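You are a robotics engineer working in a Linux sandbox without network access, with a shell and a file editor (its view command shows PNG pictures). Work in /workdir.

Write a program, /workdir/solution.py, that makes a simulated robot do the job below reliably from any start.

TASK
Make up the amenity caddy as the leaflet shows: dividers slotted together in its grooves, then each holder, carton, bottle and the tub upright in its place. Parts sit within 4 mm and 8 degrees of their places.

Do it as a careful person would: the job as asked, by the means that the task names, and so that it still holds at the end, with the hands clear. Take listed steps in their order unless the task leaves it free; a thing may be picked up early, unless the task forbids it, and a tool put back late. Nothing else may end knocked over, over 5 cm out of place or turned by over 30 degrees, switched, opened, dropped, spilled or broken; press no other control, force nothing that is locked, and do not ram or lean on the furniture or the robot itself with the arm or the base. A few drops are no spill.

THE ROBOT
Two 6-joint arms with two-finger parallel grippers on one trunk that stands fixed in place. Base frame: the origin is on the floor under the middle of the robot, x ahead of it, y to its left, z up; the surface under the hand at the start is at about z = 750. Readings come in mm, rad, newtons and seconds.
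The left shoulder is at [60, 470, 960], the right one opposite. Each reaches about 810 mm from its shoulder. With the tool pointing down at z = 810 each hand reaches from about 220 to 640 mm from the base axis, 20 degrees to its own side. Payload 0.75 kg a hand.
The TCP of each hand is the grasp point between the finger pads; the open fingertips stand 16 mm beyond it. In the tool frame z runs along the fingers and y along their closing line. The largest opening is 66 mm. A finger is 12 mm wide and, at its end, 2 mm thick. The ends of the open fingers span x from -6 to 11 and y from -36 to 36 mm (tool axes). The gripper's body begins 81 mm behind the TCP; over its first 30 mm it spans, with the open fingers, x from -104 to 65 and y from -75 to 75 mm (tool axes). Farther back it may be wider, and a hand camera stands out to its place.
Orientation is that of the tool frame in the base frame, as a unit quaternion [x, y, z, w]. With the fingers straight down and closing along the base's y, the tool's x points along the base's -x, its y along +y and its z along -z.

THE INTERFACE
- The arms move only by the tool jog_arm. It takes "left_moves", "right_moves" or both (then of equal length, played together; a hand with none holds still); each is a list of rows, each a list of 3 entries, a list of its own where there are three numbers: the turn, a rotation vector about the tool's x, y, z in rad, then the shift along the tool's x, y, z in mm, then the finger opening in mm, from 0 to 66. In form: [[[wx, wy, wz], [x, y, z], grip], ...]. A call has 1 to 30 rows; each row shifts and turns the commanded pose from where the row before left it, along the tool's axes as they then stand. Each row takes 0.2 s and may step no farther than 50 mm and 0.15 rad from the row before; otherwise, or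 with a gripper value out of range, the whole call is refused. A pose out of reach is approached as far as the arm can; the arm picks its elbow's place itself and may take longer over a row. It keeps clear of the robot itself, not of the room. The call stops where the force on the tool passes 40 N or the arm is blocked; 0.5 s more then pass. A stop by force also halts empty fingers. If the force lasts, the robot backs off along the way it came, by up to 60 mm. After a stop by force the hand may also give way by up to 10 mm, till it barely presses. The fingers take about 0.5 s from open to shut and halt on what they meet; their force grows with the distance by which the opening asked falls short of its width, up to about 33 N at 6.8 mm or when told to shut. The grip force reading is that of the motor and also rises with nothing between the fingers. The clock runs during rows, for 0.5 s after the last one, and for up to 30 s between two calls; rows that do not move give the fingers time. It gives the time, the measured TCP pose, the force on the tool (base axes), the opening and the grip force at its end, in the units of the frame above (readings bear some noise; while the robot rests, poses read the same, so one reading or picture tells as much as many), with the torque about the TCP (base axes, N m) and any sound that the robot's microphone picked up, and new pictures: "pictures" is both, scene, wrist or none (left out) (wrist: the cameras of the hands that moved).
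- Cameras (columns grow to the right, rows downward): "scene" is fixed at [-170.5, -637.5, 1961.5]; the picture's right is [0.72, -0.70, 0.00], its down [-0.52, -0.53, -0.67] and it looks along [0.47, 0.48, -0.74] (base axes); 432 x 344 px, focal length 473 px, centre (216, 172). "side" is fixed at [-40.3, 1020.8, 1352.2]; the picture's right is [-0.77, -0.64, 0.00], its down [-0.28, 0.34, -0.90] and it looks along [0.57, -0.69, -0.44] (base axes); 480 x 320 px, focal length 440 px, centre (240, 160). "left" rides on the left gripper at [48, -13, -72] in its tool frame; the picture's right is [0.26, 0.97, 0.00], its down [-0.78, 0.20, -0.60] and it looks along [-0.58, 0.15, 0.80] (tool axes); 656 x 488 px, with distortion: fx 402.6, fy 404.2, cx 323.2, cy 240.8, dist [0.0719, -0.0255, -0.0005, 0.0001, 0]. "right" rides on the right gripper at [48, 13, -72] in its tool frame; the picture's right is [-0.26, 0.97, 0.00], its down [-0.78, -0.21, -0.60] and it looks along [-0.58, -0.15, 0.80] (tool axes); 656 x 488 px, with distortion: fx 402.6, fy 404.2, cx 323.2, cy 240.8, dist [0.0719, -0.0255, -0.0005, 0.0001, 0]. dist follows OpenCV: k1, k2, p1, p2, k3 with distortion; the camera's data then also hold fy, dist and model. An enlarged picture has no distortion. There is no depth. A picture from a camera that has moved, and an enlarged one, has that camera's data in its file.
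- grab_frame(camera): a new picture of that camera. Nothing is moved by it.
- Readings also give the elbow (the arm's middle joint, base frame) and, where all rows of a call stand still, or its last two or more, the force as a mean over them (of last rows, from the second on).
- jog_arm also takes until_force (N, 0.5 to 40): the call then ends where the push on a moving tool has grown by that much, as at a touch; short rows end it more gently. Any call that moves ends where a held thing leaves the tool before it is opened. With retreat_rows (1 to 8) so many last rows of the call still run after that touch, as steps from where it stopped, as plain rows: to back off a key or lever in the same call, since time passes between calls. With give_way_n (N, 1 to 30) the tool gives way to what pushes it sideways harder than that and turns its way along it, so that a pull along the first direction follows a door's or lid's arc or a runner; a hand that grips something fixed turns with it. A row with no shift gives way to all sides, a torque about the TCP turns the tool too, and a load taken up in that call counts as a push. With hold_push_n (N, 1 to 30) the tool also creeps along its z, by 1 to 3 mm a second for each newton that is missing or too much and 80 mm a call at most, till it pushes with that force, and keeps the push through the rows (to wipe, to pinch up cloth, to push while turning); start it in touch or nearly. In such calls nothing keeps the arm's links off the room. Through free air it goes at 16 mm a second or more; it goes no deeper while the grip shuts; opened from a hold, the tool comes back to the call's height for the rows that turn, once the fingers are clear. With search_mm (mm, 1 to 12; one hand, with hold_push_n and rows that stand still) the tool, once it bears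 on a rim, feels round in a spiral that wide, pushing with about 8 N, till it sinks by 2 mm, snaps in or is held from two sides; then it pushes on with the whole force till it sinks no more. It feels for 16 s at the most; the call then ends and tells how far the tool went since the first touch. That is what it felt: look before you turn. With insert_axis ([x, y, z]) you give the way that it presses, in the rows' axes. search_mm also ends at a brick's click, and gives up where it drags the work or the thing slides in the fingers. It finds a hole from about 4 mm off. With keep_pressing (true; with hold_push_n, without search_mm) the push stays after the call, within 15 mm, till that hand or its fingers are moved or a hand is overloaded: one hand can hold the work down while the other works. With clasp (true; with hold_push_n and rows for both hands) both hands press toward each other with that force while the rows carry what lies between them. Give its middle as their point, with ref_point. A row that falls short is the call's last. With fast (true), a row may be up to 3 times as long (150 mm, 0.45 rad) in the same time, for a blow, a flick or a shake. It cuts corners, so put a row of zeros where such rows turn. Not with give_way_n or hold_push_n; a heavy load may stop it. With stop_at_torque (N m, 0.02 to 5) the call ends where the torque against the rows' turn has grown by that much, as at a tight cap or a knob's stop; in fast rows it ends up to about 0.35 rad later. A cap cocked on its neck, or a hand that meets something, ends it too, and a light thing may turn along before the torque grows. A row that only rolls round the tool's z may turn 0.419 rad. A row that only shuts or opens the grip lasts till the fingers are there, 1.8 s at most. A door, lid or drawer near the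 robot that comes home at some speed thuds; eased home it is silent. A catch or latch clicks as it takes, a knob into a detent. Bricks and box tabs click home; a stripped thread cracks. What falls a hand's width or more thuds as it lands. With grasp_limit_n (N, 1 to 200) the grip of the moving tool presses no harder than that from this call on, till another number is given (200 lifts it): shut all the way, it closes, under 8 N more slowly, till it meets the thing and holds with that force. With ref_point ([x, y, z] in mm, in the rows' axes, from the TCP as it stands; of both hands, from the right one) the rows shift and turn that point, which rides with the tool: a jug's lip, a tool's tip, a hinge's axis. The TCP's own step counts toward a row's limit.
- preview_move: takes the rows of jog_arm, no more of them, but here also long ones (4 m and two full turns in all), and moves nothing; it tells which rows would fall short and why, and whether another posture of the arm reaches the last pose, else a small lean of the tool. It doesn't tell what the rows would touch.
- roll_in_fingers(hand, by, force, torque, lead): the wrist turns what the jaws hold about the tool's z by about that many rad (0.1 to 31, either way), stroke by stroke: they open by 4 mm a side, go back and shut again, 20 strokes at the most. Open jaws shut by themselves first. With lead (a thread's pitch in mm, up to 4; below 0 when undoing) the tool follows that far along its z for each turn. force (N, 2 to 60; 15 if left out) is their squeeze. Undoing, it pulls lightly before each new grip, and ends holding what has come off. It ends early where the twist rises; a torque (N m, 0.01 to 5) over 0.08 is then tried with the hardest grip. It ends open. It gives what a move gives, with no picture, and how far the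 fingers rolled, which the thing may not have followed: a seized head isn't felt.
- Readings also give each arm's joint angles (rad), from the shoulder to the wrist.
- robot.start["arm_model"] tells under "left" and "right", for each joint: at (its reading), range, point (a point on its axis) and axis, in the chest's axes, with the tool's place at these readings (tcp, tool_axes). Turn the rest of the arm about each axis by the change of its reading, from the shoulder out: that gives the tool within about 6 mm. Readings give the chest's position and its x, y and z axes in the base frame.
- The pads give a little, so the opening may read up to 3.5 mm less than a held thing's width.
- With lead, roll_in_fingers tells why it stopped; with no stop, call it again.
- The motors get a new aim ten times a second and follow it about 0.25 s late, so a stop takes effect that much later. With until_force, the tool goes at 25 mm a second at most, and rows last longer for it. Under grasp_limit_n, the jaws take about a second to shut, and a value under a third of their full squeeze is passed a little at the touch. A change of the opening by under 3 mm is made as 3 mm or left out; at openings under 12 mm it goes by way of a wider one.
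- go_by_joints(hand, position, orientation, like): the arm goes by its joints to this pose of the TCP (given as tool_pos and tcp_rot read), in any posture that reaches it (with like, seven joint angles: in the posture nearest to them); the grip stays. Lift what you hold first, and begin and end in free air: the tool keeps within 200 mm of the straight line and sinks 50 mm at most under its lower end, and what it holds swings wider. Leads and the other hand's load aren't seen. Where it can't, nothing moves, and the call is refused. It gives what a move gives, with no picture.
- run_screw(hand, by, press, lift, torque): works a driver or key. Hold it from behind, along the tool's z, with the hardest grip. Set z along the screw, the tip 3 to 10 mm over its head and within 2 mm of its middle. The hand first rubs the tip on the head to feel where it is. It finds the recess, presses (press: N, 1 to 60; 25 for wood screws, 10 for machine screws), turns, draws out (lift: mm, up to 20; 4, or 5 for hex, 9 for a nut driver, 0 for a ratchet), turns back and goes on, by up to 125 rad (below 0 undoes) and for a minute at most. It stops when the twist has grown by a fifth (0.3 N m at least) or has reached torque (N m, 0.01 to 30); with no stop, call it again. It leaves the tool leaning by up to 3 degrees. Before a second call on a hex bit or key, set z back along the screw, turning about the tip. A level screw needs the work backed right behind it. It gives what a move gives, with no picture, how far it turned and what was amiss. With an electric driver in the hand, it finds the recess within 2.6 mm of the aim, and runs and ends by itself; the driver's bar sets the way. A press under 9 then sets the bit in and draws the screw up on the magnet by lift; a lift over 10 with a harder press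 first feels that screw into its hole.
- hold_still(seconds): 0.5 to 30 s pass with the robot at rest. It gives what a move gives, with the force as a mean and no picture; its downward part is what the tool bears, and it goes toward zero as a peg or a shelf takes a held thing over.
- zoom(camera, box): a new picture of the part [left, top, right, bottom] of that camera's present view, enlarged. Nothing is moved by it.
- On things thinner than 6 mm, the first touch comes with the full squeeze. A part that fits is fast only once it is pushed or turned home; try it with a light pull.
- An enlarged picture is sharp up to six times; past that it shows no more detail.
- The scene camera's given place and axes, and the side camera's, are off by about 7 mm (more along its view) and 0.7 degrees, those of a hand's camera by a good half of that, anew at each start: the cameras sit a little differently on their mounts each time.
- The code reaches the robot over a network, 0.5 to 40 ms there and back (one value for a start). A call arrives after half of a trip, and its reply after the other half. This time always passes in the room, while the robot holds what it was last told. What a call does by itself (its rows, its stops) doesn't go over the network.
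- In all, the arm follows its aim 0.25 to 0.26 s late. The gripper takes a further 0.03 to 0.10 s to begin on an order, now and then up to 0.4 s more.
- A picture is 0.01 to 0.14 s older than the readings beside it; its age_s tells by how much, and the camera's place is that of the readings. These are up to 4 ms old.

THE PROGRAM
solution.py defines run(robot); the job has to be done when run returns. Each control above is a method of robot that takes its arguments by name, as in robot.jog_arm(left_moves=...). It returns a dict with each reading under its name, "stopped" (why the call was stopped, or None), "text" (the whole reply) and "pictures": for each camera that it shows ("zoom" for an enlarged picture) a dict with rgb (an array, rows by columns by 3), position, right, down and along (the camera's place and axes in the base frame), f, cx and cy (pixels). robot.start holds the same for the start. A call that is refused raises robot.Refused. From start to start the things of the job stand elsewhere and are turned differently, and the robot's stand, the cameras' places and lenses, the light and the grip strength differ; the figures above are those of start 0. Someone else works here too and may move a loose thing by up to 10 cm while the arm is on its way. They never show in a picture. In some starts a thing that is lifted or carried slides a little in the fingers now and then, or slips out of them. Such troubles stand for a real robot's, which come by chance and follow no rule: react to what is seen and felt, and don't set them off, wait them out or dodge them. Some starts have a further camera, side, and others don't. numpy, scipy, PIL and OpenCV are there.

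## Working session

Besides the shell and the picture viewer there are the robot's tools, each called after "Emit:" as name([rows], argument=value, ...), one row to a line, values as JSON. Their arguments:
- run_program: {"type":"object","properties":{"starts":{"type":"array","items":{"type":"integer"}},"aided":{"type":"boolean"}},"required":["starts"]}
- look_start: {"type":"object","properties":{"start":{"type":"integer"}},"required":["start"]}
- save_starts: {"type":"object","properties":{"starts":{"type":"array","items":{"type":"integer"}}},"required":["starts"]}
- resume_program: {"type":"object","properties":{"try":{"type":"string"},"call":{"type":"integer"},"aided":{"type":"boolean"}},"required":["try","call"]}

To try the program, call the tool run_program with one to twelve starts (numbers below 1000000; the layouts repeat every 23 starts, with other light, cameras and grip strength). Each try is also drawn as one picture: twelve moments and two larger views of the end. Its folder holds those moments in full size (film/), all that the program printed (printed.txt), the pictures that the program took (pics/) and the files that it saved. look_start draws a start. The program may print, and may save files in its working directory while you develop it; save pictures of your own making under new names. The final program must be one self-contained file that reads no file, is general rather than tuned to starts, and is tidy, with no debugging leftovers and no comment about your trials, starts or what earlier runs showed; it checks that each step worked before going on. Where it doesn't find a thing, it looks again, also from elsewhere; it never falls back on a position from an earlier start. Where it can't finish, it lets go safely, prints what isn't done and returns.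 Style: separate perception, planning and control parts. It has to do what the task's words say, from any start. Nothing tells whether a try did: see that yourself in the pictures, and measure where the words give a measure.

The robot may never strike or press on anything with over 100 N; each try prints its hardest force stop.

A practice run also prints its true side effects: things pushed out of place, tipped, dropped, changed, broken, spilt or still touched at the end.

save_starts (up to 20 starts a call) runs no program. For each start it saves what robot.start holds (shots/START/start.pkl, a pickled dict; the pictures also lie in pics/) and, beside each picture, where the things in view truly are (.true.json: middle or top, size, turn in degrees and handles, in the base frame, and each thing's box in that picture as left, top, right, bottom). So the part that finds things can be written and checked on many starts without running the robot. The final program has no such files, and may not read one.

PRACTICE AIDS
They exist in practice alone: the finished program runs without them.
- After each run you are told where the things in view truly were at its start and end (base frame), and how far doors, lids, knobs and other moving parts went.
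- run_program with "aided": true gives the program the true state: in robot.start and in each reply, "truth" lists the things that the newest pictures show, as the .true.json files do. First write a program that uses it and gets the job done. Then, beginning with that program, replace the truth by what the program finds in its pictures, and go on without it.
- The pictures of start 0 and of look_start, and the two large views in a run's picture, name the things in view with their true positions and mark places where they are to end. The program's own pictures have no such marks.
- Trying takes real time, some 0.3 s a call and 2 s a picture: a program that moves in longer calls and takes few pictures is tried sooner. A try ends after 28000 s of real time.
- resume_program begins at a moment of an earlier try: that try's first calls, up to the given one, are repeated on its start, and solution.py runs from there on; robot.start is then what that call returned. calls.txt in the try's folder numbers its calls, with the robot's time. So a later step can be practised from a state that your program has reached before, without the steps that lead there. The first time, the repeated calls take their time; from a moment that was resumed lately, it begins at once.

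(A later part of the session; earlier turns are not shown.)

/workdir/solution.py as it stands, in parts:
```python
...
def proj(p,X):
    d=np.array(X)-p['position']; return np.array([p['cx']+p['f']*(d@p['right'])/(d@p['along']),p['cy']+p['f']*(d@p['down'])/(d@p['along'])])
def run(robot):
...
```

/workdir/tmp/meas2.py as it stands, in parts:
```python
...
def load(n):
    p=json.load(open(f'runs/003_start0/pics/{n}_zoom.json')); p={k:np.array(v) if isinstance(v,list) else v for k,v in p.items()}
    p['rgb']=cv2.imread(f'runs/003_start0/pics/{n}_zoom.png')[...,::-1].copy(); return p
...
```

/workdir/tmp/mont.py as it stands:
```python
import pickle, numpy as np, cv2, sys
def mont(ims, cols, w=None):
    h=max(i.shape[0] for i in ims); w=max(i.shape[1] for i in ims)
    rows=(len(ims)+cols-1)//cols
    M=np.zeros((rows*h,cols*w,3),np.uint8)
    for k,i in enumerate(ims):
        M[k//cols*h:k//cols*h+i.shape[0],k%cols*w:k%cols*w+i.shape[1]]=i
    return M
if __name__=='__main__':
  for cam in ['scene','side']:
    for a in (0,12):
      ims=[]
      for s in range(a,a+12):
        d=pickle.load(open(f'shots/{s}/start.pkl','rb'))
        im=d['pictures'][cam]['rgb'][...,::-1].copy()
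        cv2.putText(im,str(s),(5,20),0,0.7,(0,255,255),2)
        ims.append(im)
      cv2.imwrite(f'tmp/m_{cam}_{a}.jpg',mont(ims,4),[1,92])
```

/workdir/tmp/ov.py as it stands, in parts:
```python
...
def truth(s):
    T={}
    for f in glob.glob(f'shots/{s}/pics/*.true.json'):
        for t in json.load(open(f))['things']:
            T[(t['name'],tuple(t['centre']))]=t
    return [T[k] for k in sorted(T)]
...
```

View /workdir/tmp/a.jpg

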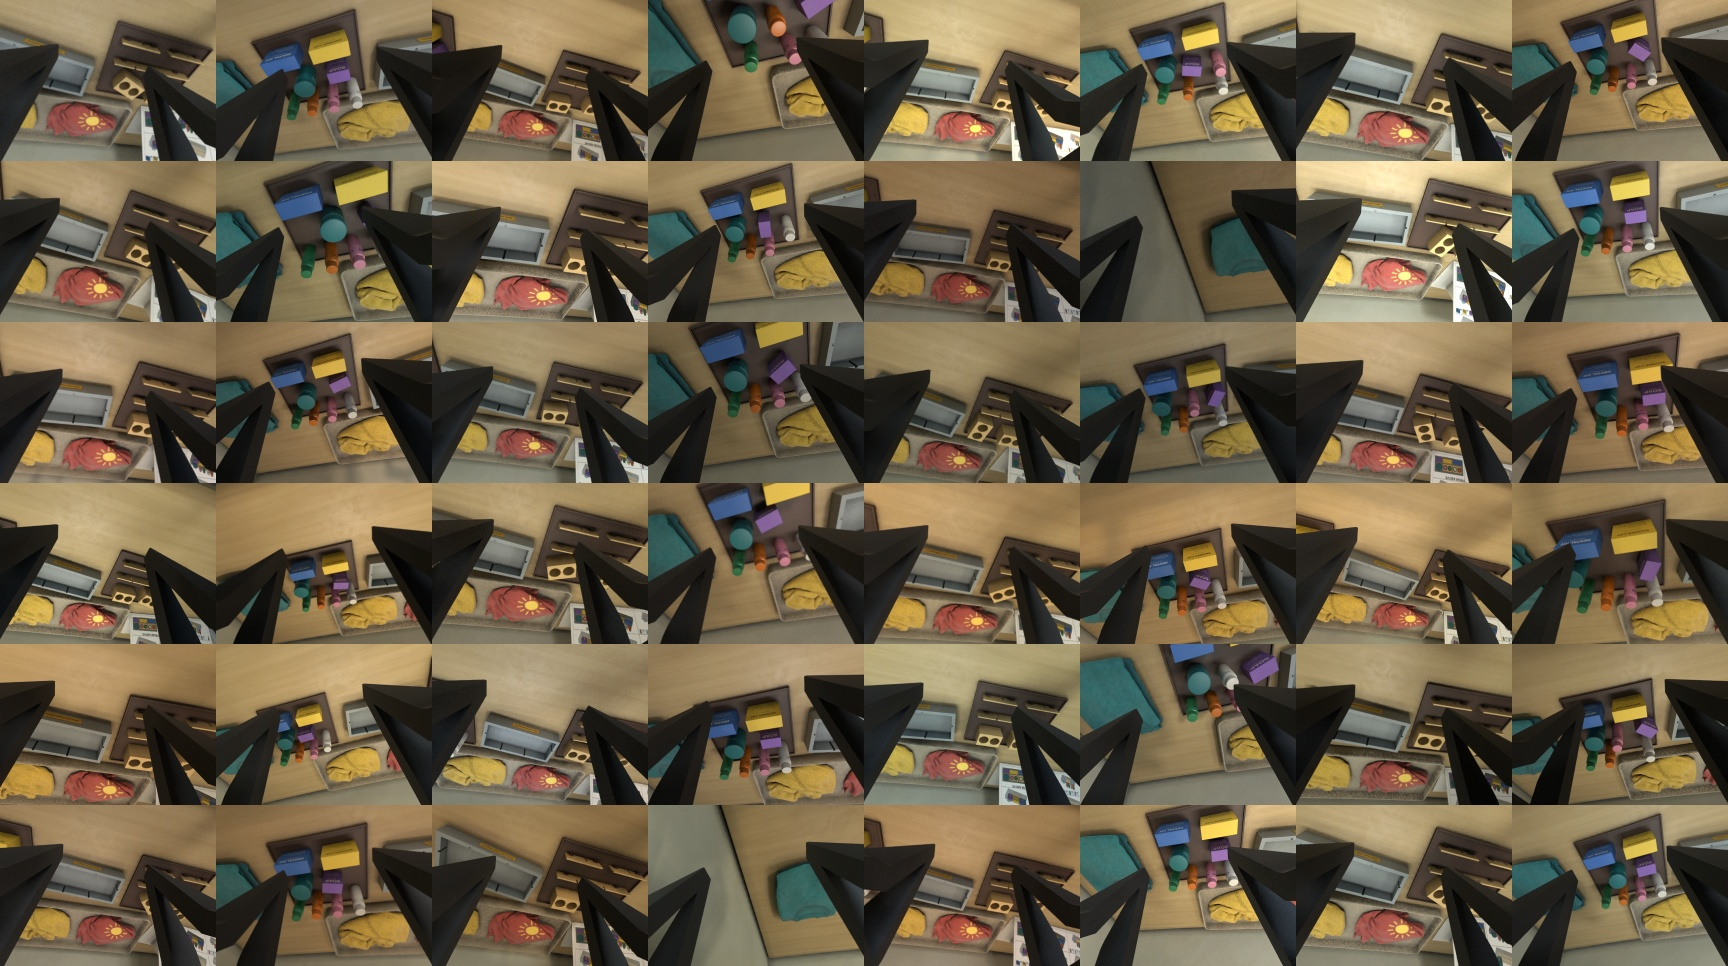

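```bash
cd /workdir; mkdir -p src; cat > src/a_head.py <<'E'
"""Make up the amenity caddy as its leaflet shows.

The caddy is drawn to where both arms reach it, filled in the leaflet's order and slid back.
One hand carries each part while the other hand's camera watches it go in.

Parts of this file: geometry, models, perception, planning, control, job.
Units are mm, rad and s. A pose is a 4 x 4 matrix; a twist is a small turn about a
thing's origin followed by a shift, both along the base's axes.
"""
import itertools
from collections import namedtuple

import cv2
import numpy as np
from scipy.ndimage import gaussian_filter1d, maximum_filter1d
from scipy.spatial import ConvexHull
from scipy.spatial.transform import Rotation


# ======================================================================================
# Geometry
# ======================================================================================

X, Y, Z = np.eye(3)
DEG = np.pi / 180


def unit(v):
    return v / np.maximum(np.linalg.norm(v, axis=-1, keepdims=True), 1e-12)


def skew(v):
    return np.array([[0, -v[2], v[1]], [v[2], 0, -v[0]], [-v[1], v[0], 0]], float)


def spin(turn):
    """Rotation matrix of a rotation vector."""
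    return cv2.Rodrigues(np.asarray(turn, float))[0]


def turn_of(rotation):
    return Rotation.from_matrix(rotation).as_rotvec()


def frame(rotation=np.eye(3), place=(0, 0, 0)):
    pose = np.eye(4)
    pose[:3, :3], pose[:3, 3] = rotation, place
    return pose


def upright(place, yaw=0.0):
    return frame(spin(Z * yaw), place)


def inverse(pose):
    return frame(pose[:3, :3].T, -pose[:3, :3].T @ pose[:3, 3])


def carry(pose, points):
    """Points of a thing's own frame in the frame that its pose is given in."""
    return np.asarray(points, float) @ pose[:3, :3].T + pose[:3, 3]


def shifted(pose, shift):
    return frame(pose[:3, :3], pose[:3, 3] + shift)


def nudged(pose, twist):
    return frame(spin(twist[:3]) @ pose[:3, :3], pose[:3, 3] + twist[3:])


def twist_between(start, end):
    return np.r_[turn_of(end[:3, :3] @ start[:3, :3].T), end[:3, 3] - start[:3, 3]]


def lever(offset):
    """Turns a twist about one point into the same motion about a point offset from it."""
    matrix = np.eye(6)
    matrix[3:, :3] = -skew(offset)
    return matrix


def yaw_of(pose):
    return np.arctan2(pose[1, 0], pose[0, 0])


def tilt_of(pose):
    return np.arccos(np.clip(pose[2, 2], -1, 1))


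def wrapped(angle, period=2 * np.pi):
    return (angle + period / 2) % period - period / 2


def spread(turn, shift):
    """Covariance of a twist from its standard deviations (numbers or triples)."""
    return np.diag(np.r_[np.broadcast_to(turn, 3), np.broadcast_to(shift, 3)].astype(float) ** 2)


class Solid:
    """A convex piece of a thing. The tone tells how light it is beside the thing's paint."""

    def __init__(self, corners, tone=1.0):
        self.corners = np.array(corners, float)
        planes = np.unique(ConvexHull(self.corners).equations.round(7), axis=0)
        self.normals, self.offsets = planes[:, :3], planes[:, 3]
        self.tone = tone

    def distance(self, points):
        """About how far the points lie outside; below zero inside."""
        return (points @ self.normals.T + self.offsets).max(-1)

    def hit(self, eye, rays, grown=0.0):
        """How far along each ray the solid begins (inf for a miss), and at which face."""
        slope = rays @ self.normals.T
        slope[np.abs(slope) < 1e-9] = 1e-9
        reach = (grown - self.offsets - self.normals @ eye) / slope
        entries = np.where(slope < 0, reach, -np.inf)
        enter, leave = entries.max(1), np.where(slope > 0, reach, np.inf).min(1)
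        return np.where((enter < leave) & (leave > 0), enter, np.inf), entries.argmax(1)


def block(xs, ys, zs, tone=1.0):
    return Solid(list(itertools.product(xs, ys, zs)), tone)


def circle(radius, z, x=0.0, count=24):
    angles = np.arange(count) * 2 * np.pi / count
    return np.c_[x + radius * np.cos(angles), radius * np.sin(angles), np.full(count, z)]


def drum(radius, bottom, top, x=0.0, tone=1.0):
    return Solid(np.r_[circle(radius, bottom, x), circle(radius, top, x)], tone)


def rectangle(length, width, z):
    return np.array([[-length, -width, 2 * z], [length, -width, 2 * z],
                     [length, width, 2 * z], [-length, width, 2 * z]]) / 2


def loop_lines(polygon):
    return list(zip(polygon, np.roll(polygon, -1, axis=0)))


def prism_lines(polygon, depth):
    polygon = np.array(polygon, float)
    return loop_lines(polygon) + loop_lines(polygon + depth) + list(zip(polygon, polygon + depth))
E
cat > src/b_models.py <<'E'


# ======================================================================================
# Models: the things, the leaflet's plan and the robot
# ======================================================================================

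TABLE = 750.0
TRAY_FLOOR = 5.0
CADDY_SIZE, CADDY_WALL, CADDY_FLOOR = (252.0, 116.0, 44.0), 10.0, 10.0
GROOVE_WIDTH, GROOVE_DEPTH = 5.0, 4.0
LONG_GROOVE, SHORT_GROOVES = -9.5, (-29.5, 58.5)
BORES, BORE_RADIUS = (-19.5, 19.5), 16.25


class Shape:
    """How a thing looks. Its origin is the middle of its foot, x its length and z its height.

    lines are straight edges, rings are (radius, z, x) and flanks are (radius, bottom, top) of
    round sides. period is the yaw after which it looks the same, 0 for a round thing.
    """

    def __init__(self, size, solids, lines=(), rings=(), flanks=(), period=np.pi):
        self.size = np.array(size, float)
        self.solids, self.rings, self.flanks, self.period = solids, rings, flanks, period
        self.lines = np.array(lines, float).reshape(-1, 2, 3)
        self.corners = np.concatenate([solid.corners for solid in solids])
        self.middle = Z * size[2] / 2

    def distance(self, points):
        return np.min([solid.distance(points) for solid in self.solids], axis=0)


def box_shape(length, width, height):
    solid = block((-length / 2, length / 2), (-width / 2, width / 2), (0, height))
    return Shape((length, width, height), [solid], prism_lines(rectangle(length, width, 0), Z * height))


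def basin_solids(length, width, height, wall, floor):
    x, y = length / 2, width / 2
    return ([block((-x, x), (-y, y), (0, floor))]
            + [block((-x, x), (s * y, s * (y - wall)), (0, height)) for s in (-1, 1)]
            + [block((s * x, s * (x - wall)), (-y, y), (0, height)) for s in (-1, 1)])


def notched(start, end, places, width, depth):
    """The corners along a side from start to (not with) end, with notches at these distances."""
    start, along = np.array(start, float), unit(np.subtract(end, start))
    corners = [start]
    for place in sorted(places):
        first, last = start + along * (place - width / 2), start + along * (place + width / 2)
        corners += [first, first + depth, last + depth, last]
    return corners


def caddy_shape():
    length, width, height = CADDY_SIZE
    inner = rectangle(length - 2 * CADDY_WALL, width - 2 * CADDY_WALL, CADDY_FLOOR)
    x, y = inner[2, :2]
    sides = [([x + g for g in SHORT_GROOVES], -Y), ([y + LONG_GROOVE], X),
             ([x - g for g in SHORT_GROOVES], Y), ([y - LONG_GROOVE], -X)]
    cavity = [corner for (start, end), (places, way) in zip(loop_lines(inner), sides)
              for corner in notched(start, end, places, GROOVE_WIDTH, way * GROOVE_DEPTH)]
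    lines = prism_lines(rectangle(length, width, 0), Z * height) + prism_lines(cavity, Z * (height - CADDY_FLOOR))
    return Shape(CADDY_SIZE, basin_solids(*CADDY_SIZE, CADDY_WALL, CADDY_FLOOR), lines, period=2 * np.pi)


def tray_shape(length, width):
    lines = prism_lines(rectangle(length, width, 0), Z * 11)
    return Shape((length, width, 11), basin_solids(length, width, 11, 4, TRAY_FLOOR), lines)


def divider_shape(length, top_slots=(), foot_slots=()):
    x, height = length / 2, 34.0
    face = (notched((-x, -2, 0), (x, -2, 0), [x + s for s in foot_slots], GROOVE_WIDTH, Z * 17) + [(x, -2, 0)]
            + notched((x, -2, height), (-x, -2, height), [x - s for s in top_slots], GROOVE_WIDTH, -Z * 17)
            + [(-x, -2, height)])
    shape = Shape((length, 4, height), [block((-x, x), (-2, 2), (0, height))], prism_lines(face, Y * 4),
                  period=2 * np.pi)
    shape.slots = [(s, 26.0) for s in top_slots] + [(s, 9.0) for s in foot_slots]
    return shape


def holder_shape():
    shape = box_shape(81, 53, 48)
    shape.solids += [drum(BORE_RADIUS, 47.9, 48.02, x, tone=0.3) for x in BORES]
    shape.rings = [(BORE_RADIUS, 48.03, x) for x in BORES]
    return shape


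def bottle_shape():
    body = Solid(np.r_[circle(15.5, 0), circle(15.5, 73), circle(12.5, 77)])
    return Shape((31, 31, 95), [body, drum(12.5, 77, 95)], rings=[(15.5, 0, 0), (12.5, 95, 0)],
                 flanks=[(15.5, 3, 71), (12.5, 79, 94)], period=0)


def tub_shape():
    return Shape((52, 52, 74), [drum(26, 0, 74)], rings=[(26, 0, 0), (26, 74, 0)], flanks=[(26, 2, 72)], period=0)


CADDY, HOLDER, BOTTLE, TUB = caddy_shape(), holder_shape(), bottle_shape(), tub_shape()
LONG_DIVIDER = divider_shape(239, top_slots=SHORT_GROOVES)
SHORT_DIVIDER = divider_shape(103, foot_slots=[LONG_GROOVE])
LARGE_CARTON, SMALL_CARTON = box_shape(80, 32, 68), box_shape(52, 32, 62)

# name: (shape, paint)
THINGS = {
    'caddy': (CADDY, 'grey'),
    'fittings tray': (tray_shape(280, 230), 'brown'),
    'toiletries tray': (tray_shape(250, 230), 'brown'),
    'long divider': (LONG_DIVIDER, 'wood'),
    'first short divider': (SHORT_DIVIDER, 'wood'),
    'second short divider': (SHORT_DIVIDER, 'wood'),
    'first holder': (HOLDER, 'wood'),
    'second holder': (HOLDER, 'wood'),
    'tub': (TUB, 'teal'),
    'dental kit': (LARGE_CARTON, 'blue'),
    'shower cap': (LARGE_CARTON, 'yellow'),
    'soap': (SMALL_CARTON, 'purple'),
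    'shampoo': (BOTTLE, 'orange'),
    'conditioner': (BOTTLE, 'white'),
    'shower gel': (BOTTLE, 'green'),
    'lotion': (BOTTLE, 'pink'),
}


def finger_corners(side, opening):
    """A finger is a wedge: rows of z, x from, x to, inner y, outer y (y from the pad's face)."""
    rows = [(16, -5, 5, 0, 1.5), (-34, -23.5, 23.5, 3, 24.5), (-48, -29, 29, 4, 26), (-76, -20, 20, 6, 28)]
    return [(x, side * (opening / 2 + y), z) for z, x0, x1, y0, y1 in rows for x in (x0, x1) for y in (y0, y1)]


def gripper_shape(opening):
    """The gripper in its tool frame: fingers, rail, camera mounts and wrist."""
    solids = [Solid(finger_corners(side, opening)) for side in (-1, 1)]
    solids += [block((-28, 28), (-76, 76), (-112, -76)), block((28, 66), (-24, 24), (-102, -74)),
               block((-106, -28), (-26, 26), (-150, -88)), block((-36, 36), (-36, 36), (-225, -112))]
    return Shape((170, 152, 0), solids)
E
cat > src/c_vision.py <<'E'


# ======================================================================================
# Perception, part 1: what one picture tells
# ======================================================================================

# paint: mean of (log R/G, log B/G, log lightness) with the table at (0.13, -0.31, 0), then
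# the spreads along and across the line from grey to that colour and that of the lightness
PAINTS = {
    'wood': ((0.16, -0.42, -0.25), (0.13, 0.035, 0.50)),
    'grey': ((-0.06, 0.01, -0.40), (0.05, 0.060, 0.45)),
    'brown': ((0.19, -0.02, -0.95), (0.06, 0.050, 0.35)),
    'black': ((0.00, 0.00, -1.70), (0.12, 0.120, 0.35)),
    'white': ((0.00, -0.03, 0.10), (0.04, 0.040, 0.35)),
    'yellow': ((0.15, -1.00, -0.10), (0.20, 0.060, 0.45)),
    'orange': ((0.72, -0.80, -0.35), (0.25, 0.120, 0.45)),
    'pink': ((0.48, 0.18, -0.20), (0.12, 0.080, 0.45)),
    'purple': ((0.35, 0.60, -0.50), (0.15, 0.080, 0.45)),
    'blue': ((-0.55, 0.48, -0.45), (0.18, 0.080, 0.45)),
    'teal': ((-0.80, 0.00, -0.65), (0.28, 0.070, 0.45)),
    'green': ((-0.85, -0.50, -0.75), (0.28, 0.090, 0.45)),
}
COLOUR_LOW, COLOUR_STEP, COLOUR_BINS = np.array([-1.9, -1.9, -2.4]), np.array([0.025, 0.025, 0.2]), (136, 124, 18)
OUTLINE, SHADING, FAINT = range(3)

Body = namedtuple('Body', 'shape paint pose grown')
Edges = namedtuple('Edges', 'pixels normals kinds slopes')
Sighting = namedtuple('Sighting', 'pose information quality count')


def paint_tables():
    """For each paint, how likely each colour bin is to show it."""
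    axes = [low + step * (np.arange(bins) + 0.5) for low, step, bins in zip(COLOUR_LOW, COLOUR_STEP, COLOUR_BINS)]
    a, b, light = np.meshgrid(*axes, indexing='ij', sparse=True)
    grain = 0.012 * np.exp(-light)
    likely = {}
    for paint, (mean, (along, across, lightness)) in PAINTS.items():
        c, s = unit(np.array(mean[:2]) + 1e-6)
        along, across = np.hypot(along, grain), np.hypot(across, grain)
        far = (((a - mean[0]) * c + (b - mean[1]) * s) / along) ** 2 + ((light - mean[2]) / lightness) ** 2 \
            + (((b - mean[1]) * c - (a - mean[0]) * s) / across) ** 2
        likely[paint] = (1 + far / 6) ** -4.5 / (along * across * lightness)
    total = sum(likely.values()) + 0.3
    return {paint: (value / total).astype(np.float32) for paint, value in likely.items()}


PAINT_TABLES = paint_tables()


def colour_of(rgb):
    logs = np.log(np.maximum(rgb, 0) + 4.0)
    light = np.log(np.maximum(rgb, 0).mean(-1) + 4.0) - np.log(130.0)
    return np.stack([logs[..., 0] - logs[..., 1], logs[..., 2] - logs[..., 1], light], -1)


def paint_chance(rgb, paint):
    bins = np.clip(((colour_of(rgb) - COLOUR_LOW) / COLOUR_STEP).astype(int), 0, np.array(COLOUR_BINS) - 1)
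    return PAINT_TABLES[paint][bins[..., 0], bins[..., 1], bins[..., 2]]


def white_balance(rgb):
    """Gains that give the table, which fills much of the picture, its standard colour."""
    pixels = cv2.GaussianBlur(rgb, (0, 0), 2)[::4, ::4].reshape(-1, 3).astype(float)
    a, b, light = colour_of(pixels).T
    wooden = (a > 0) & (a < 0.3) & (b < -0.17) & (b > -0.48) & (light > -1)
    table = np.median(pixels[wooden], axis=0) if wooden.mean() > 0.03 else np.array([150.0, 131.0, 95.0])
    return (np.array([150.0, 131.0, 95.0]) / table).astype(np.float32)


class View:
    """A picture and its camera. pose starts as the robot reads it and is then corrected."""

    def __init__(self, picture, gains):
        self.rgb = cv2.GaussianBlur(picture['rgb'].astype(np.float32), (0, 0), 0.7) * gains
        self.size = np.array(self.rgb.shape[1::-1])
        axes = np.column_stack([picture['right'], picture['down'], picture['along']])
        self.pose = frame(Rotation.from_matrix(axes).as_matrix(), picture['position'])
        self.focal = np.array([picture['f'], picture.get('fy', picture['f'])], float)
        self.centre = np.array([picture['cx'], picture['cy']]) - 0.5
        self.dist = np.array(picture.get('dist', np.zeros(5)), float)

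    @property
    def eye(self):
        return self.pose[:3, 3]

    def distorted(self, flat):
        k1, k2, p1, p2, k3 = self.dist
        x, y = flat[..., 0], flat[..., 1]
        r = np.minimum(x * x + y * y, 1.5)
        gain = 1 + r * (k1 + r * (k2 + r * k3))
        return np.stack([x * gain + 2 * p1 * x * y + p2 * (r + 2 * x * x),
                         y * gain + p1 * (r + 2 * y * y) + 2 * p2 * x * y], -1)

    def project(self, points):
        local = (points - self.eye) @ self.pose[:3, :3]
        flat = local[..., :2] / np.maximum(local[..., 2:], 1e-3)
        return self.distorted(np.clip(flat, -20, 20)) * self.focal + self.centre

    def rays(self, pixels):
        seen = flat = (pixels - self.centre) / self.focal
        for _ in range(4):
            flat = flat + seen - self.distorted(flat)
        return unit(np.c_[flat, np.ones(len(flat))] @ self.pose[:3, :3].T)

    def shows(self, pixels, margin=3):
        return ((pixels >= margin) & (pixels < self.size - 1 - margin)).all(-1)

    def colours(self, pixels):
        """Colours at a table (rows by columns by 2) of pixel places."""
        pixels = pixels.astype(np.float32)
        return cv2.remap(self.rgb, pixels[..., 0], pixels[..., 1], cv2.INTER_CUBIC, borderMode=cv2.BORDER_REPLICATE)


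def cast(eye, rays, bodies):
    """For each ray: how far it gets, the index of the body that it meets (or -1) and the lightness there."""
    depth, met, light = np.full(len(rays), np.inf), np.full(len(rays), -1), np.ones(len(rays))
    for index, body in enumerate(bodies):
        rotation = body.pose[:3, :3]
        origin, local = (eye - body.pose[:3, 3]) @ rotation, rays @ rotation
        for solid in body.shape.solids:
            if solid.distance(origin) < body.grown:
                continue
            ways = unit(solid.corners - origin)
            axis = unit(ways.mean(0))
            cone = (ways @ axis).min()
            near = np.flatnonzero(local @ axis >= (cone - 1e-4 - 0.05 * (body.grown > 0) if cone > 0.3 else -1))
            if len(near):
                reach, face = solid.hit(origin, local[near], body.grown)
                first = reach < depth[near]
                near = near[first]
                depth[near], met[near] = reach[first], index
                light[near] = solid.tone * (0.5 + 0.5 * np.maximum(solid.normals[face[first]] @ rotation[2], 0))
    return depth, met, light


def edge_points(shape, eye, step):
    """Points and tangents along a shape's edges as seen from eye, all in the shape's frame."""
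    lines = list(shape.lines)
    for radius, bottom, top in shape.flanks:
        off = np.arccos(min(radius / max(np.hypot(*eye[:2]), 1e-6), 1))
        for angle in np.arctan2(eye[1], eye[0]) + np.array([-off, off]) if off else ():
            side = radius * np.array([np.cos(angle), np.sin(angle), 0])
            lines.append((side + Z * bottom, side + Z * top))
    points, tangents = [], []
    for start, end in lines:
        length = np.linalg.norm(end - start)
        count = max(int(length / step), 1)
        points.append(start + np.outer((np.arange(count) + 0.5) / count, end - start))
        tangents.append(np.tile((end - start) / length, (count, 1)))
    for radius, z, x in shape.rings:
        ring = circle(radius, z, x, max(int(2 * np.pi * radius / step), 16))
        points.append(ring)
        tangents.append(np.cross(Z, ring - (x, 0, z)) / radius)
    return np.concatenate(points), np.concatenate(tangents)


def trace(view, body, others):
    """The edges that a body should show, each with its normal pointing off its paint or its lighter face.

    slopes tell by how many pixels each moves along its normal under a twist of the body.
    """
    eye = carry(inverse(body.pose), view.eye)
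    pixel = max(np.linalg.norm(eye - body.shape.middle), 80) / view.focal[0]
    points, tangents = edge_points(body.shape, eye, min(6 * pixel, 5))
    points, tangents = carry(body.pose, points), tangents @ body.pose[:3, :3].T
    pixels = view.project(points)
    inside = view.shows(pixels, 6)
    points, tangents, pixels = points[inside], tangents[inside], pixels[inside]
    gradient = np.stack([view.project(points + 0.01 * axis) - pixels for axis in np.eye(3)], -1) / 0.01
    along = np.einsum('nij,nj->ni', gradient, tangents)
    normals = unit(along[:, ::-1] * (1, -1))
    bodies = [body] + others
    rays = np.concatenate([unit(points - view.eye)] + [view.rays(pixels + s * 2 * normals) for s in (-1, 1)])
    depth, met, light = (a.reshape(3, -1) for a in cast(view.eye, rays, bodies))
    paints = np.array([b.paint for b in bodies] + ['wood'])[met]
    hidden = np.array([b.grown > 0 for b in bodies] + [False])[met]
    distance = np.linalg.norm(points - view.eye, axis=1)
    keep = (depth[0] > distance - 0.3) & (met[1:] == 0).any(0) & ~(hidden[1:] & (depth[1:] < distance + 25)).any(0)
    keep &= np.linalg.norm(along, axis=1) * pixel > 0.2
    same = (paints[1] == paints[2])
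    shaded = same & (met[1:] >= 0).all(0) & (np.abs(np.log(light[1] / light[2])) > 0.3)
    flip = np.where(same, light[2] > light[1], paints[2] == body.paint)
    normals[flip] *= -1
    pull = np.einsum('ni,nij->nj', normals, gradient)
    slopes = np.c_[np.cross(points - body.pose[:3, 3], pull), pull]
    kinds = np.where(shaded, SHADING, np.where(same, FAINT, OUTLINE))
    return Edges(pixels[keep], normals[keep], kinds[keep], slopes[keep])


def edge_evidence(view, edges, paint, reach):
    """Across each edge, pixel by pixel within reach: how much it looks like that edge (0 to 1), and where exactly."""
    offsets = np.arange(-reach - 3, reach + 4)
    places = edges.pixels[:, None] + offsets[:, None] * edges.normals[:, None]
    along = (edges.normals[:, ::-1] * (1, -1))[:, None]
    rgb = np.mean([view.colours(places + s * along) for s in (-1.7, 0, 1.7)], axis=0)
    change = gaussian_filter1d(rgb, 0.7, axis=1, order=1)
    size = np.linalg.norm(change, axis=2)
    chance = paint_chance(gaussian_filter1d(rgb, 0.7, axis=1), paint)
    inner, outer = chance[:, :-6], chance[:, 6:]
    before, here, after = size[:, 2:-4], size[:, 3:-3], size[:, 4:-2]
    contrast = here / (np.linalg.norm(rgb[:, 3:-3], axis=2) + 40)
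    darker = change[:, 3:-3].sum(2) < 0
    kinds = edges.kinds[:, None]
    fitting = np.select([kinds == OUTLINE, kinds == SHADING],
                        [np.clip(0.12 + 1.5 * (inner - outer), 0.03, 1), darker * np.minimum(0.25 + 1.5 * inner, 1)],
                        0.6 * np.minimum(0.15 + 1.5 * np.maximum(inner, outer), 1))
    peak = (here >= before) & (here > after) & view.shows(places[:, 3:-3])
    strength = peak * fitting * contrast ** 2 / (contrast ** 2 + 0.025 ** 2)
    bend = np.minimum(before - 2 * here + after, -1e-6)
    return strength, offsets[3:-3] + np.clip(0.5 * (before - after) / bend, -0.5, 0.5)


def best_guess(edges, strength, places, mean, covariance, slack, rng, count=160):
    """The twist that explains most edges, among guesses built by matching a few edges at a time."""
    slopes, reach = edges.slopes, strength.shape[1] // 2
    twists, doubts = np.tile(mean, (count, 1)), np.tile(covariance, (count, 1, 1))
    guesses, promise = np.arange(count), strength.max(1) ** 2 + 1e-6
    for _ in range(9):
        variances = ((slopes @ doubts) * slopes).sum(2)
        picked = (np.log(promise * variances + 1e-12) + rng.gumbel(size=variances.shape)).argmax(1)
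        slope, variance = slopes[picked], variances[guesses, picked] + slack ** 2
        misses = places[picked] - (slope * twists).sum(1)[:, None]
        odds = strength[picked] ** 2 * np.exp(-0.5 * misses ** 2 / variance[:, None])
        choice = (np.log(odds + 1e-30) + rng.gumbel(size=odds.shape)).argmax(1)
        lean = np.einsum('gij,gj->gi', doubts, slope) * (odds[guesses, choice] > 0.002)[:, None]
        twists += lean * (misses[guesses, choice] / variance)[:, None]
        doubts -= lean[:, :, None] * lean[:, None, :] / variance[:, None, None]
    twists[0] = mean
    tolerant = gaussian_filter1d(maximum_filter1d(strength, 2 * int(slack) + 1, axis=1), slack / 2, axis=1)
    columns = np.clip(np.rint(twists @ slopes.T).astype(int) + reach, 0, 2 * reach)
    unlikely = (np.linalg.solve(covariance, (twists - mean).T).T * (twists - mean)).sum(1)
    return twists[(tolerant[np.arange(len(slopes)), columns].sum(1) - 0.5 * unlikely).argmax()]


def polish(edges, strength, places, twist, mean, covariance, slack):
    """Robust least squares on the nearest good edges. Gives the twist, its information and each edge's match."""
    slopes, rows, prior = edges.slopes, np.arange(len(strength)), np.linalg.inv(covariance)
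    for width in np.geomspace(2 * slack, 1.2, 7):
        misses = places - (slopes @ twist)[:, None]
        matches = strength * np.exp(-0.5 * (misses / width) ** 2)
        best = matches.argmax(1)
        match = matches[rows, best]
        weights = match / (1 + (misses[rows, best] / (0.6 * width)) ** 2)
        information = (slopes.T * weights) @ slopes
        twist = np.linalg.solve(information + prior, slopes.T @ (weights * places[rows, best]) + prior @ mean)
    return twist, information, match


def locate(view, body, others, covariance):
    """Fit a body's edges to the picture, about its pose and within the covariance. None if little of it can show."""
    rng = np.random.default_rng(0)
    covariance = covariance + spread(1e-4, 0.02)
    pose, doubt = body.pose, covariance
    for stage in range(5):
        edges = trace(view, body._replace(pose=pose), others)
        if len(edges.kinds) < 12:
            return None
        sigma = np.sqrt(((edges.slopes @ doubt) * edges.slopes).sum(1).max())
        slack = float(np.clip(sigma / 5, 1, 4))
        strength, places = edge_evidence(view, edges, body.paint, int(np.clip(3 * sigma + 3, 6, 90)))
        mean = -twist_between(body.pose, pose)
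        twist = np.zeros(6) if sigma < 1.5 else best_guess(edges, strength, places, np.zeros(6), doubt, slack, rng)
        twist, information, match = polish(edges, strength, places, twist, mean, covariance, slack)
        pose = nudged(pose, twist)
        moved = np.abs(edges.slopes @ twist).max()
        if moved < 1.5 and (stage > 0 or sigma < 3):
            break
        doubt = np.linalg.inv(np.linalg.inv(covariance) + information * 6 / len(match) / (1 + moved / 4) ** 2)
    weights = np.where(edges.kinds == FAINT, 0.25, 1.0)
    return Sighting(pose, information, float(weights @ np.minimum(match / 0.5, 1) / weights.sum()), weights.sum())
E
cat > build.sh <<'E'
#!/bin/bash
cd /workdir; cat src/[a-z]_*.py > dev/sol.py
if [ -n "$1" ]; then cat dev/sol.py "$@" > solution.py; else cp dev/sol.py solution.py; fi
E
chmod +x build.sh; ./build.sh
cat > dev/dbg.py <<'E'
import sys,glob,pickle,time,json
sys.path.insert(0,'/workdir/dev'); sys.path.insert(0,'/workdir/tmp')
from sol import *
from mont import mont
np.set_printoptions(precision=2, suppress=True, linewidth=170)
NAMES={'amenity caddy':['caddy'],'long divider':['long divider'],'short divider':['first short divider','second short divider'],'bottle holder':['first holder','second holder'],'orange shampoo bottle':['shampoo'],'white conditioner bottle':['conditioner'],'green shower gel bottle':['shower gel'],'pink lotion bottle':['lotion'],'blue dental kit carton':['dental kit'],'yellow shower cap carton':['shower cap'],'purple soap carton':['soap'],'teal cotton pad tub':['tub'],'toiletries tray':['toiletries tray'],'fittings tray':['fittings tray']}
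def true_poses(things):
    P={}
    for t in things:
        for n in NAMES.get(t['name'],[]):
            if n not in P:
                P[n]=upright([*t['centre'][:2],t['foot_top_z'][0]],t['yaw']*DEG); break
    return P
def layout(s):
    from ov import truth
    T={}
    for k in (s%23,s%23+23):
        if k<40:
            for t in truth(k): T[(t['name'],tuple(t['centre']))]=t
    P=true_poses(T.values())
    if 'fittings tray' not in P: P['fittings tray']=P['long divider']@frame(place=(0,18,-5))
    return P
def toolpose(r,h): return frame(Rotation.from_quat(r[h+'_tcp_rot']).as_matrix(),r[h+'_tool_pos'])
def overlay(view,bodies,which=None,im=None,scale=1):
    im=np.clip(view.rgb,0,255).astype('u1')[...,::-1].copy() if im is None else im
    if scale!=1: im=cv2.resize(im,None,fx=scale,fy=scale,interpolation=cv2.INTER_CUBIC)
    for i,b in enumerate(bodies):
        if b.grown>0 or (which is not None and i not in which): continue
        e=trace(view,b,bodies[:i]+bodies[i+1:])
        for p,k in zip(e.pixels,e.kinds): cv2.circle(im,tuple(np.rint(((p+.5)*scale-.5)*16).astype(int)),14,[(0,0,255),(0,255,0),(255,128,0)][k],-1,cv2.LINE_AA,4)
    return im
E
cat > tmp/t1.py <<'E'
import sys; sys.path.insert(0,'dev')
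from dbg import *
out=[]; ims=[]
for s in(0,3,10,21):
    S=pickle.load(open(f'runs/006_start{s}/shots.pkl','rb')); P=layout(s)
    for h in('left','right'):
        gains=white_balance(S['shots'][0]['pictures'][h]['rgb'])
        for k,r in enumerate(S['shots']):
            v=View(r['pictures'][h],gains); T=toolpose(r,h); c0=v.pose.copy()
            anchor='caddy' if k<5 else ('fittings tray' if h=='left' else 'toiletries tray')
            if anchor not in P: continue
            bodies={n:Body(*THINGS[n],p,0) for n,p in P.items()}
            g=Body(gripper_shape(66),'black',T,3)
            Lv=lever(P[anchor][:3,3]-T[:3,3]); C=Lv@spread(3*DEG,6)@Lv.T
            t=time.time(); m=locate(v,bodies[anchor],[b for n,b in bodies.items() if n!=anchor]+[g],C); t=time.time()-t
            D=P[anchor]@inverse(m.pose); v.pose=D@v.pose; g=g._replace(pose=D@T)
            e=twist_between(T,D@T)
            print(s,h,k,f'q {m.quality:.2f} n {m.count:.0f} t {t:.2f}',e[:3]/DEG,e[3:], 'tool axes',T[:3,:3].T@e[:3]/DEG)
            if s==0 and k in(0,3,6): ims.append(overlay(v,list(bodies.values())+[g]))
cv2.imwrite('tmp/a.jpg',mont(ims,3),[1,92])
E
python3 tmp/t1.py
```

```text
0 left 0 q 0.90 n 266 t 0.09 [ 3.13 -1.16  1.34] [ 2.09  5.63 -3.03] tool axes [-3.31  0.53 -1.31]
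0 left 1 q 0.91 n 268 t 0.10 [ 2.84 -0.91  0.93] [ 2.11  6.26 -4.34] tool axes [-2.93  0.88 -0.64]
0 left 2 q 0.72 n 311 t 0.11 [ 2.81 -1.28  1.11] [ 4.33  5.18 -3.97] tool axes [-1.29  2.8  -1.1 ]
0 left 3 q 0.72 n 382 t 0.11 [ 2.8  -0.38  0.99] [ 3.02  4.43 -5.01] tool axes [-0.99  2.69 -0.85]
0 left 4 q 0.84 n 309 t 0.11 [ 3.31 -1.58  2.07] [ 0.01  4.18 -3.31] tool axes [-3.06  1.23 -2.62]
0 left 5 q 0.80 n 173 t 0.06 [ 3.28 -0.9   1.62] [-5.71  5.28 -2.19] tool axes [-2.92 -0.87 -2.21]
0 left 6 q 0.88 n 91 t 0.06 [3.69 0.29 1.07] [-2.33  2.98 -1.07] tool axes [-3.29  0.3  -1.99]
0 left 7 q 0.95 n 93 t 0.04 [ 3.06 -0.43  0.83] [ 2.96  3.23 -1.95] tool axes [-0.44  3.04 -0.9 ]
0 right 0 q 0.81 n 296 t 0.10 [ 0.1  -2.12 -0.88] [-0.78 -2.59 -8.27] tool axes [ 0.96 -1.88  0.92]
0 right 1 q 0.84 n 294 t 0.10 [ 0.16 -1.85 -0.7 ] [-0.7  -1.46 -6.8 ] tool axes [ 1.   -1.61  0.6 ]
0 right 2 q 0.70 n 334 t 0.11 [-0.06 -1.62 -0.89] [ 3.7  -0.72 -6.41] tool axes [1.62 0.07 0.88]
0 right 3 q 0.81 n 380 t 0.15 [-0.38 -1.41 -0.88] [ 2.62 -1.07 -6.47] tool axes [1.58 0.13 0.63]
0 right 4 q 0.69 n 340 t 0.11 [-0.3  -1.64 -1.46] [ 0.1  -3.03 -4.78] tool axes [ 1.1  -0.96  1.68]
0 right 5 q 0.84 n 164 t 0.07 [-1.12 -1.95 -1.43] [-6.09  0.32 -2.28] tool axes [ 0.86 -1.94  1.62]
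0 right 6 q 0.90 n 97 t 0.04 [-1.57 -1.45 -0.95] [-3.48 -2.26 -5.86] tool axes [ 1.27 -1.45  1.32]
0 right 7 q 0.77 n 73 t 0.03 [-1.42 -1.59 -0.57] [ 5.63 -2.78  2.45] tool axes [1.59 1.41 0.61]
3 left 0 q 0.46 n 305 t 0.10 [-2.55  0.28  2.87] [-8.17 -8.02 19.12] tool axes [ 2.33 -1.04 -2.89]
3 left 1 q 0.47 n 288 t 0.21 [-3.06 -3.55  2.93] [-8.58 -7.29  0.35] tool axes [ 0.19 -4.69 -2.93]
3 left 2 q 0.66 n 333 t 0.15 [-3.25 -0.27  2.53] [ 0.19 -9.18  1.  ] tool axes [-0.29 -3.25 -2.53]
3 left 3 q 0.69 n 398 t 0.17 [-3.08 -0.64  2.82] [ 2.02 -7.33  2.71] tool axes [-0.62 -3.14 -2.75]
3 left 4 q 0.66 n 351 t 0.16 [-3.1  -0.66  1.72] [ 1.38 -5.32 -2.16] tool axes [ 1.96 -2.68 -1.39]
3 left 5 q 0.84 n 187 t 0.08 [-3.39 -2.01  1.88] [-2.79  3.32 -1.79] tool axes [ 3.66 -2.04 -1.22]
3 left 6 q 0.98 n 105 t 0.04 [-1.93 -1.38  2.7 ] [ 4.33 -1.6  -2.09] tool axes [ 2.55 -1.42 -2.09]
3 left 7 q 0.92 n 73 t 0.03 [-3.45 -0.92  2.72] [ 0.7  -3.33  3.09] tool axes [-0.91 -3.51 -2.65]
3 right 0 q 0.50 n 283 t 0.23 [-3.5  -6.73 -1.08] [-11.17   8.08  -1.57] tool axes [ 6.38 -4.08  1.22]
3 right 1 q 0.47 n 294 t 0.15 [-3.4  -3.72 -0.36] [-9.28  7.22 13.86] tool axes [ 4.92 -1.12 -0.13]
3 right 2 q 0.65 n 334 t 0.11 [-3.44 -3.24 -0.17] [ 2.74  5.24 -2.44] tool axes [3.24 3.44 0.16]
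3 right 3 q 0.66 n 417 t 0.13 [-3.74 -2.42 -0.05] [ 1.    5.5  -3.73] tool axes [ 2.99  3.27 -0.44]
3 right 4 q 0.50 n 313 t 0.16 [-3.86 -8.55 -2.44] [-22.16   8.66  -0.26] tool axes [ 8.24 -3.26  3.94]
3 right 5 q 0.68 n 152 t 0.06 [-3.65 -2.79 -1.84] [-0.98 -2.91  7.58] tool axes [ 3.26 -2.75  2.5 ]
3 right 6 q 0.49 n 73 t 0.04 [-4.53 -3.39 -0.77] [-0.77 -0.35 -2.03] tool axes [ 4.18 -3.39  1.91]
3 right 7 q 0.63 n 70 t 0.06 [-3.55 -2.77  0.27] [ 1.2  -3.45  7.67] tool axes [ 2.77  3.55 -0.17]
10 left 0 q 0.88 n 358 t 0.12 [-1.06  0.42  2.23] [-8.14 -0.05  1.39] tool axes [ 1.17 -0.14 -2.21]
10 left 1 q 0.90 n 341 t 0.11 [-1.16  0.53  2.56] [-7.9   0.22  2.06] tool axes [ 1.   -0.25 -2.66]
10 left 2 q 0.77 n 287 t 0.10 [-0.98  0.02  2.49] [-4.34  4.72  2.37] tool axes [-0.01 -0.98 -2.49]
10 left 3 q 0.75 n 338 t 0.11 [-1.02  0.22  2.48] [-4.39  4.93  1.77] tool axes [-0.05 -0.98 -2.51]
10 left 4 q 0.79 n 381 t 0.12 [-1.11 -0.17  1.66] [-7.29  2.95 -0.14] tool axes [ 0.91 -0.92 -1.53]
10 left 5 q 0.99 n 164 t 0.05 [-1.89 -0.48  1.98] [-11.56   2.66   3.75] tool axes [ 2.22 -0.51 -1.58]
10 left 6 q 0.97 n 184 t 0.08 [-0.64 -0.02  2.61] [-6.36 -4.28  4.27] tool axes [ 1.29 -0.04 -2.35]
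10 left 7 q 0.97 n 101 t 0.03 [-0.03 -0.81  3.04] [-4.69 -2.78 -1.42] tool axes [-0.8  -0.1  -3.04]
10 right 0 q 0.81 n 376 t 0.12 [ 1.76 -1.63  1.81] [-7.99  7.78 -1.2 ] tool axes [-0.73 -2.28 -1.81]
10 right 1 q 0.80 n 365 t 0.12 [ 1.48 -1.69  1.99] [-7.74  7.55 -0.17] tool axes [-0.44 -2.23 -1.96]
10 right 2 q 0.71 n 254 t 0.09 [ 0.91 -1.49  1.76] [-6.59  2.87  1.34] tool axes [ 1.47 -0.93 -1.76]
10 right 3 q 0.71 n 374 t 0.12 [ 0.62 -1.96  1.57] [-6.27  2.1   1.22] tool axes [ 1.51 -0.95 -1.87]
10 right 4 q 0.73 n 376 t 0.17 [ 3.81 -3.43  1.65] [-5.18  9.02 12.74] tool axes [ 0.21 -5.12 -1.67]
10 right 5 q 0.90 n 164 t 0.05 [ 1.76 -2.83  1.68] [-10.91   4.94  -1.3 ] tool axes [-1.29 -2.89 -1.98]
10 right 6 q 0.86 n 186 t 0.06 [ 1.17 -1.73  1.53] [-3.33  5.8   1.  ] tool axes [-0.68 -1.74 -1.79]
10 right 7 q 0.96 n 92 t 0.03 [0.99 2.23 2.06] [5.05 0.7  1.06] tool axes [-2.21 -1.06 -2.03]
21 left 0 q 0.95 n 264 t 0.09 [ 0.37 -1.23  2.05] [-5.    3.19 -2.11] tool axes [-0.89 -0.87 -2.07]
21 left 1 q 0.93 n 277 t 0.09 [ 0.17 -0.83  1.88] [-5.23  2.56 -2.36] tool axes [-0.8  -0.6  -1.81]
21 left 2 q 0.82 n 348 t 0.12 [ 0.67 -1.    2.15] [-0.56  6.77 -2.07] tool axes [-1.03  0.67 -2.14]
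21 left 3 q 0.80 n 339 t 0.12 [ 0.7  -0.49  2.13] [-1.97  5.86 -3.96] tool axes [-0.97  0.59 -1.99]
21 left 4 q 0.90 n 276 t 0.10 [ 0.75 -1.58  2.51] [-4.73  4.03 -1.83] tool axes [-1.22 -0.59 -2.75]
21 left 5 q 0.91 n 193 t 0.13 [ 0.54 -1.68  2.45] [-10.05   6.03  -1.16] tool axes [-0.07 -1.68 -2.51]
21 left 6 q 0.92 n 113 t 0.06 [ 1.95 -0.9   2.17] [-7.14 -1.24 -0.48] tool axes [-1.33 -0.92 -2.59]
21 left 7 q 0.91 n 82 t 0.03 [ 0.78 -0.84  2.12] [-1.14  0.43 -0.2 ] tool axes [-0.84  0.72 -2.14]
21 right 0 q 0.47 n 278 t 0.10 [-1.28 -2.15  0.79] [-10.9    6.61   5.13] tool axes [ 2.19 -1.24 -0.75]
21 right 1 q 0.53 n 265 t 0.14 [0.06 1.19 1.68] [-1.32 -2.18 14.61] tool axes [-0.85  0.92 -1.63]
21 right 2 q 0.69 n 315 t 0.22 [-0.21 -1.15  1.63] [ -0.11   8.01 -12.98] tool axes [ 1.18  0.22 -1.6 ]
21 right 3 q 0.52 n 379 t 0.16 [-1.35 -0.4   1.7 ] [5.2  0.35 6.54] tool axes [ 0.36  1.26 -1.78]
21 right 4 q 0.50 n 342 t 0.20 [0.77 3.37 1.36] [14.55 -3.21 29.82] tool axes [-2.69  1.75 -1.87]
```

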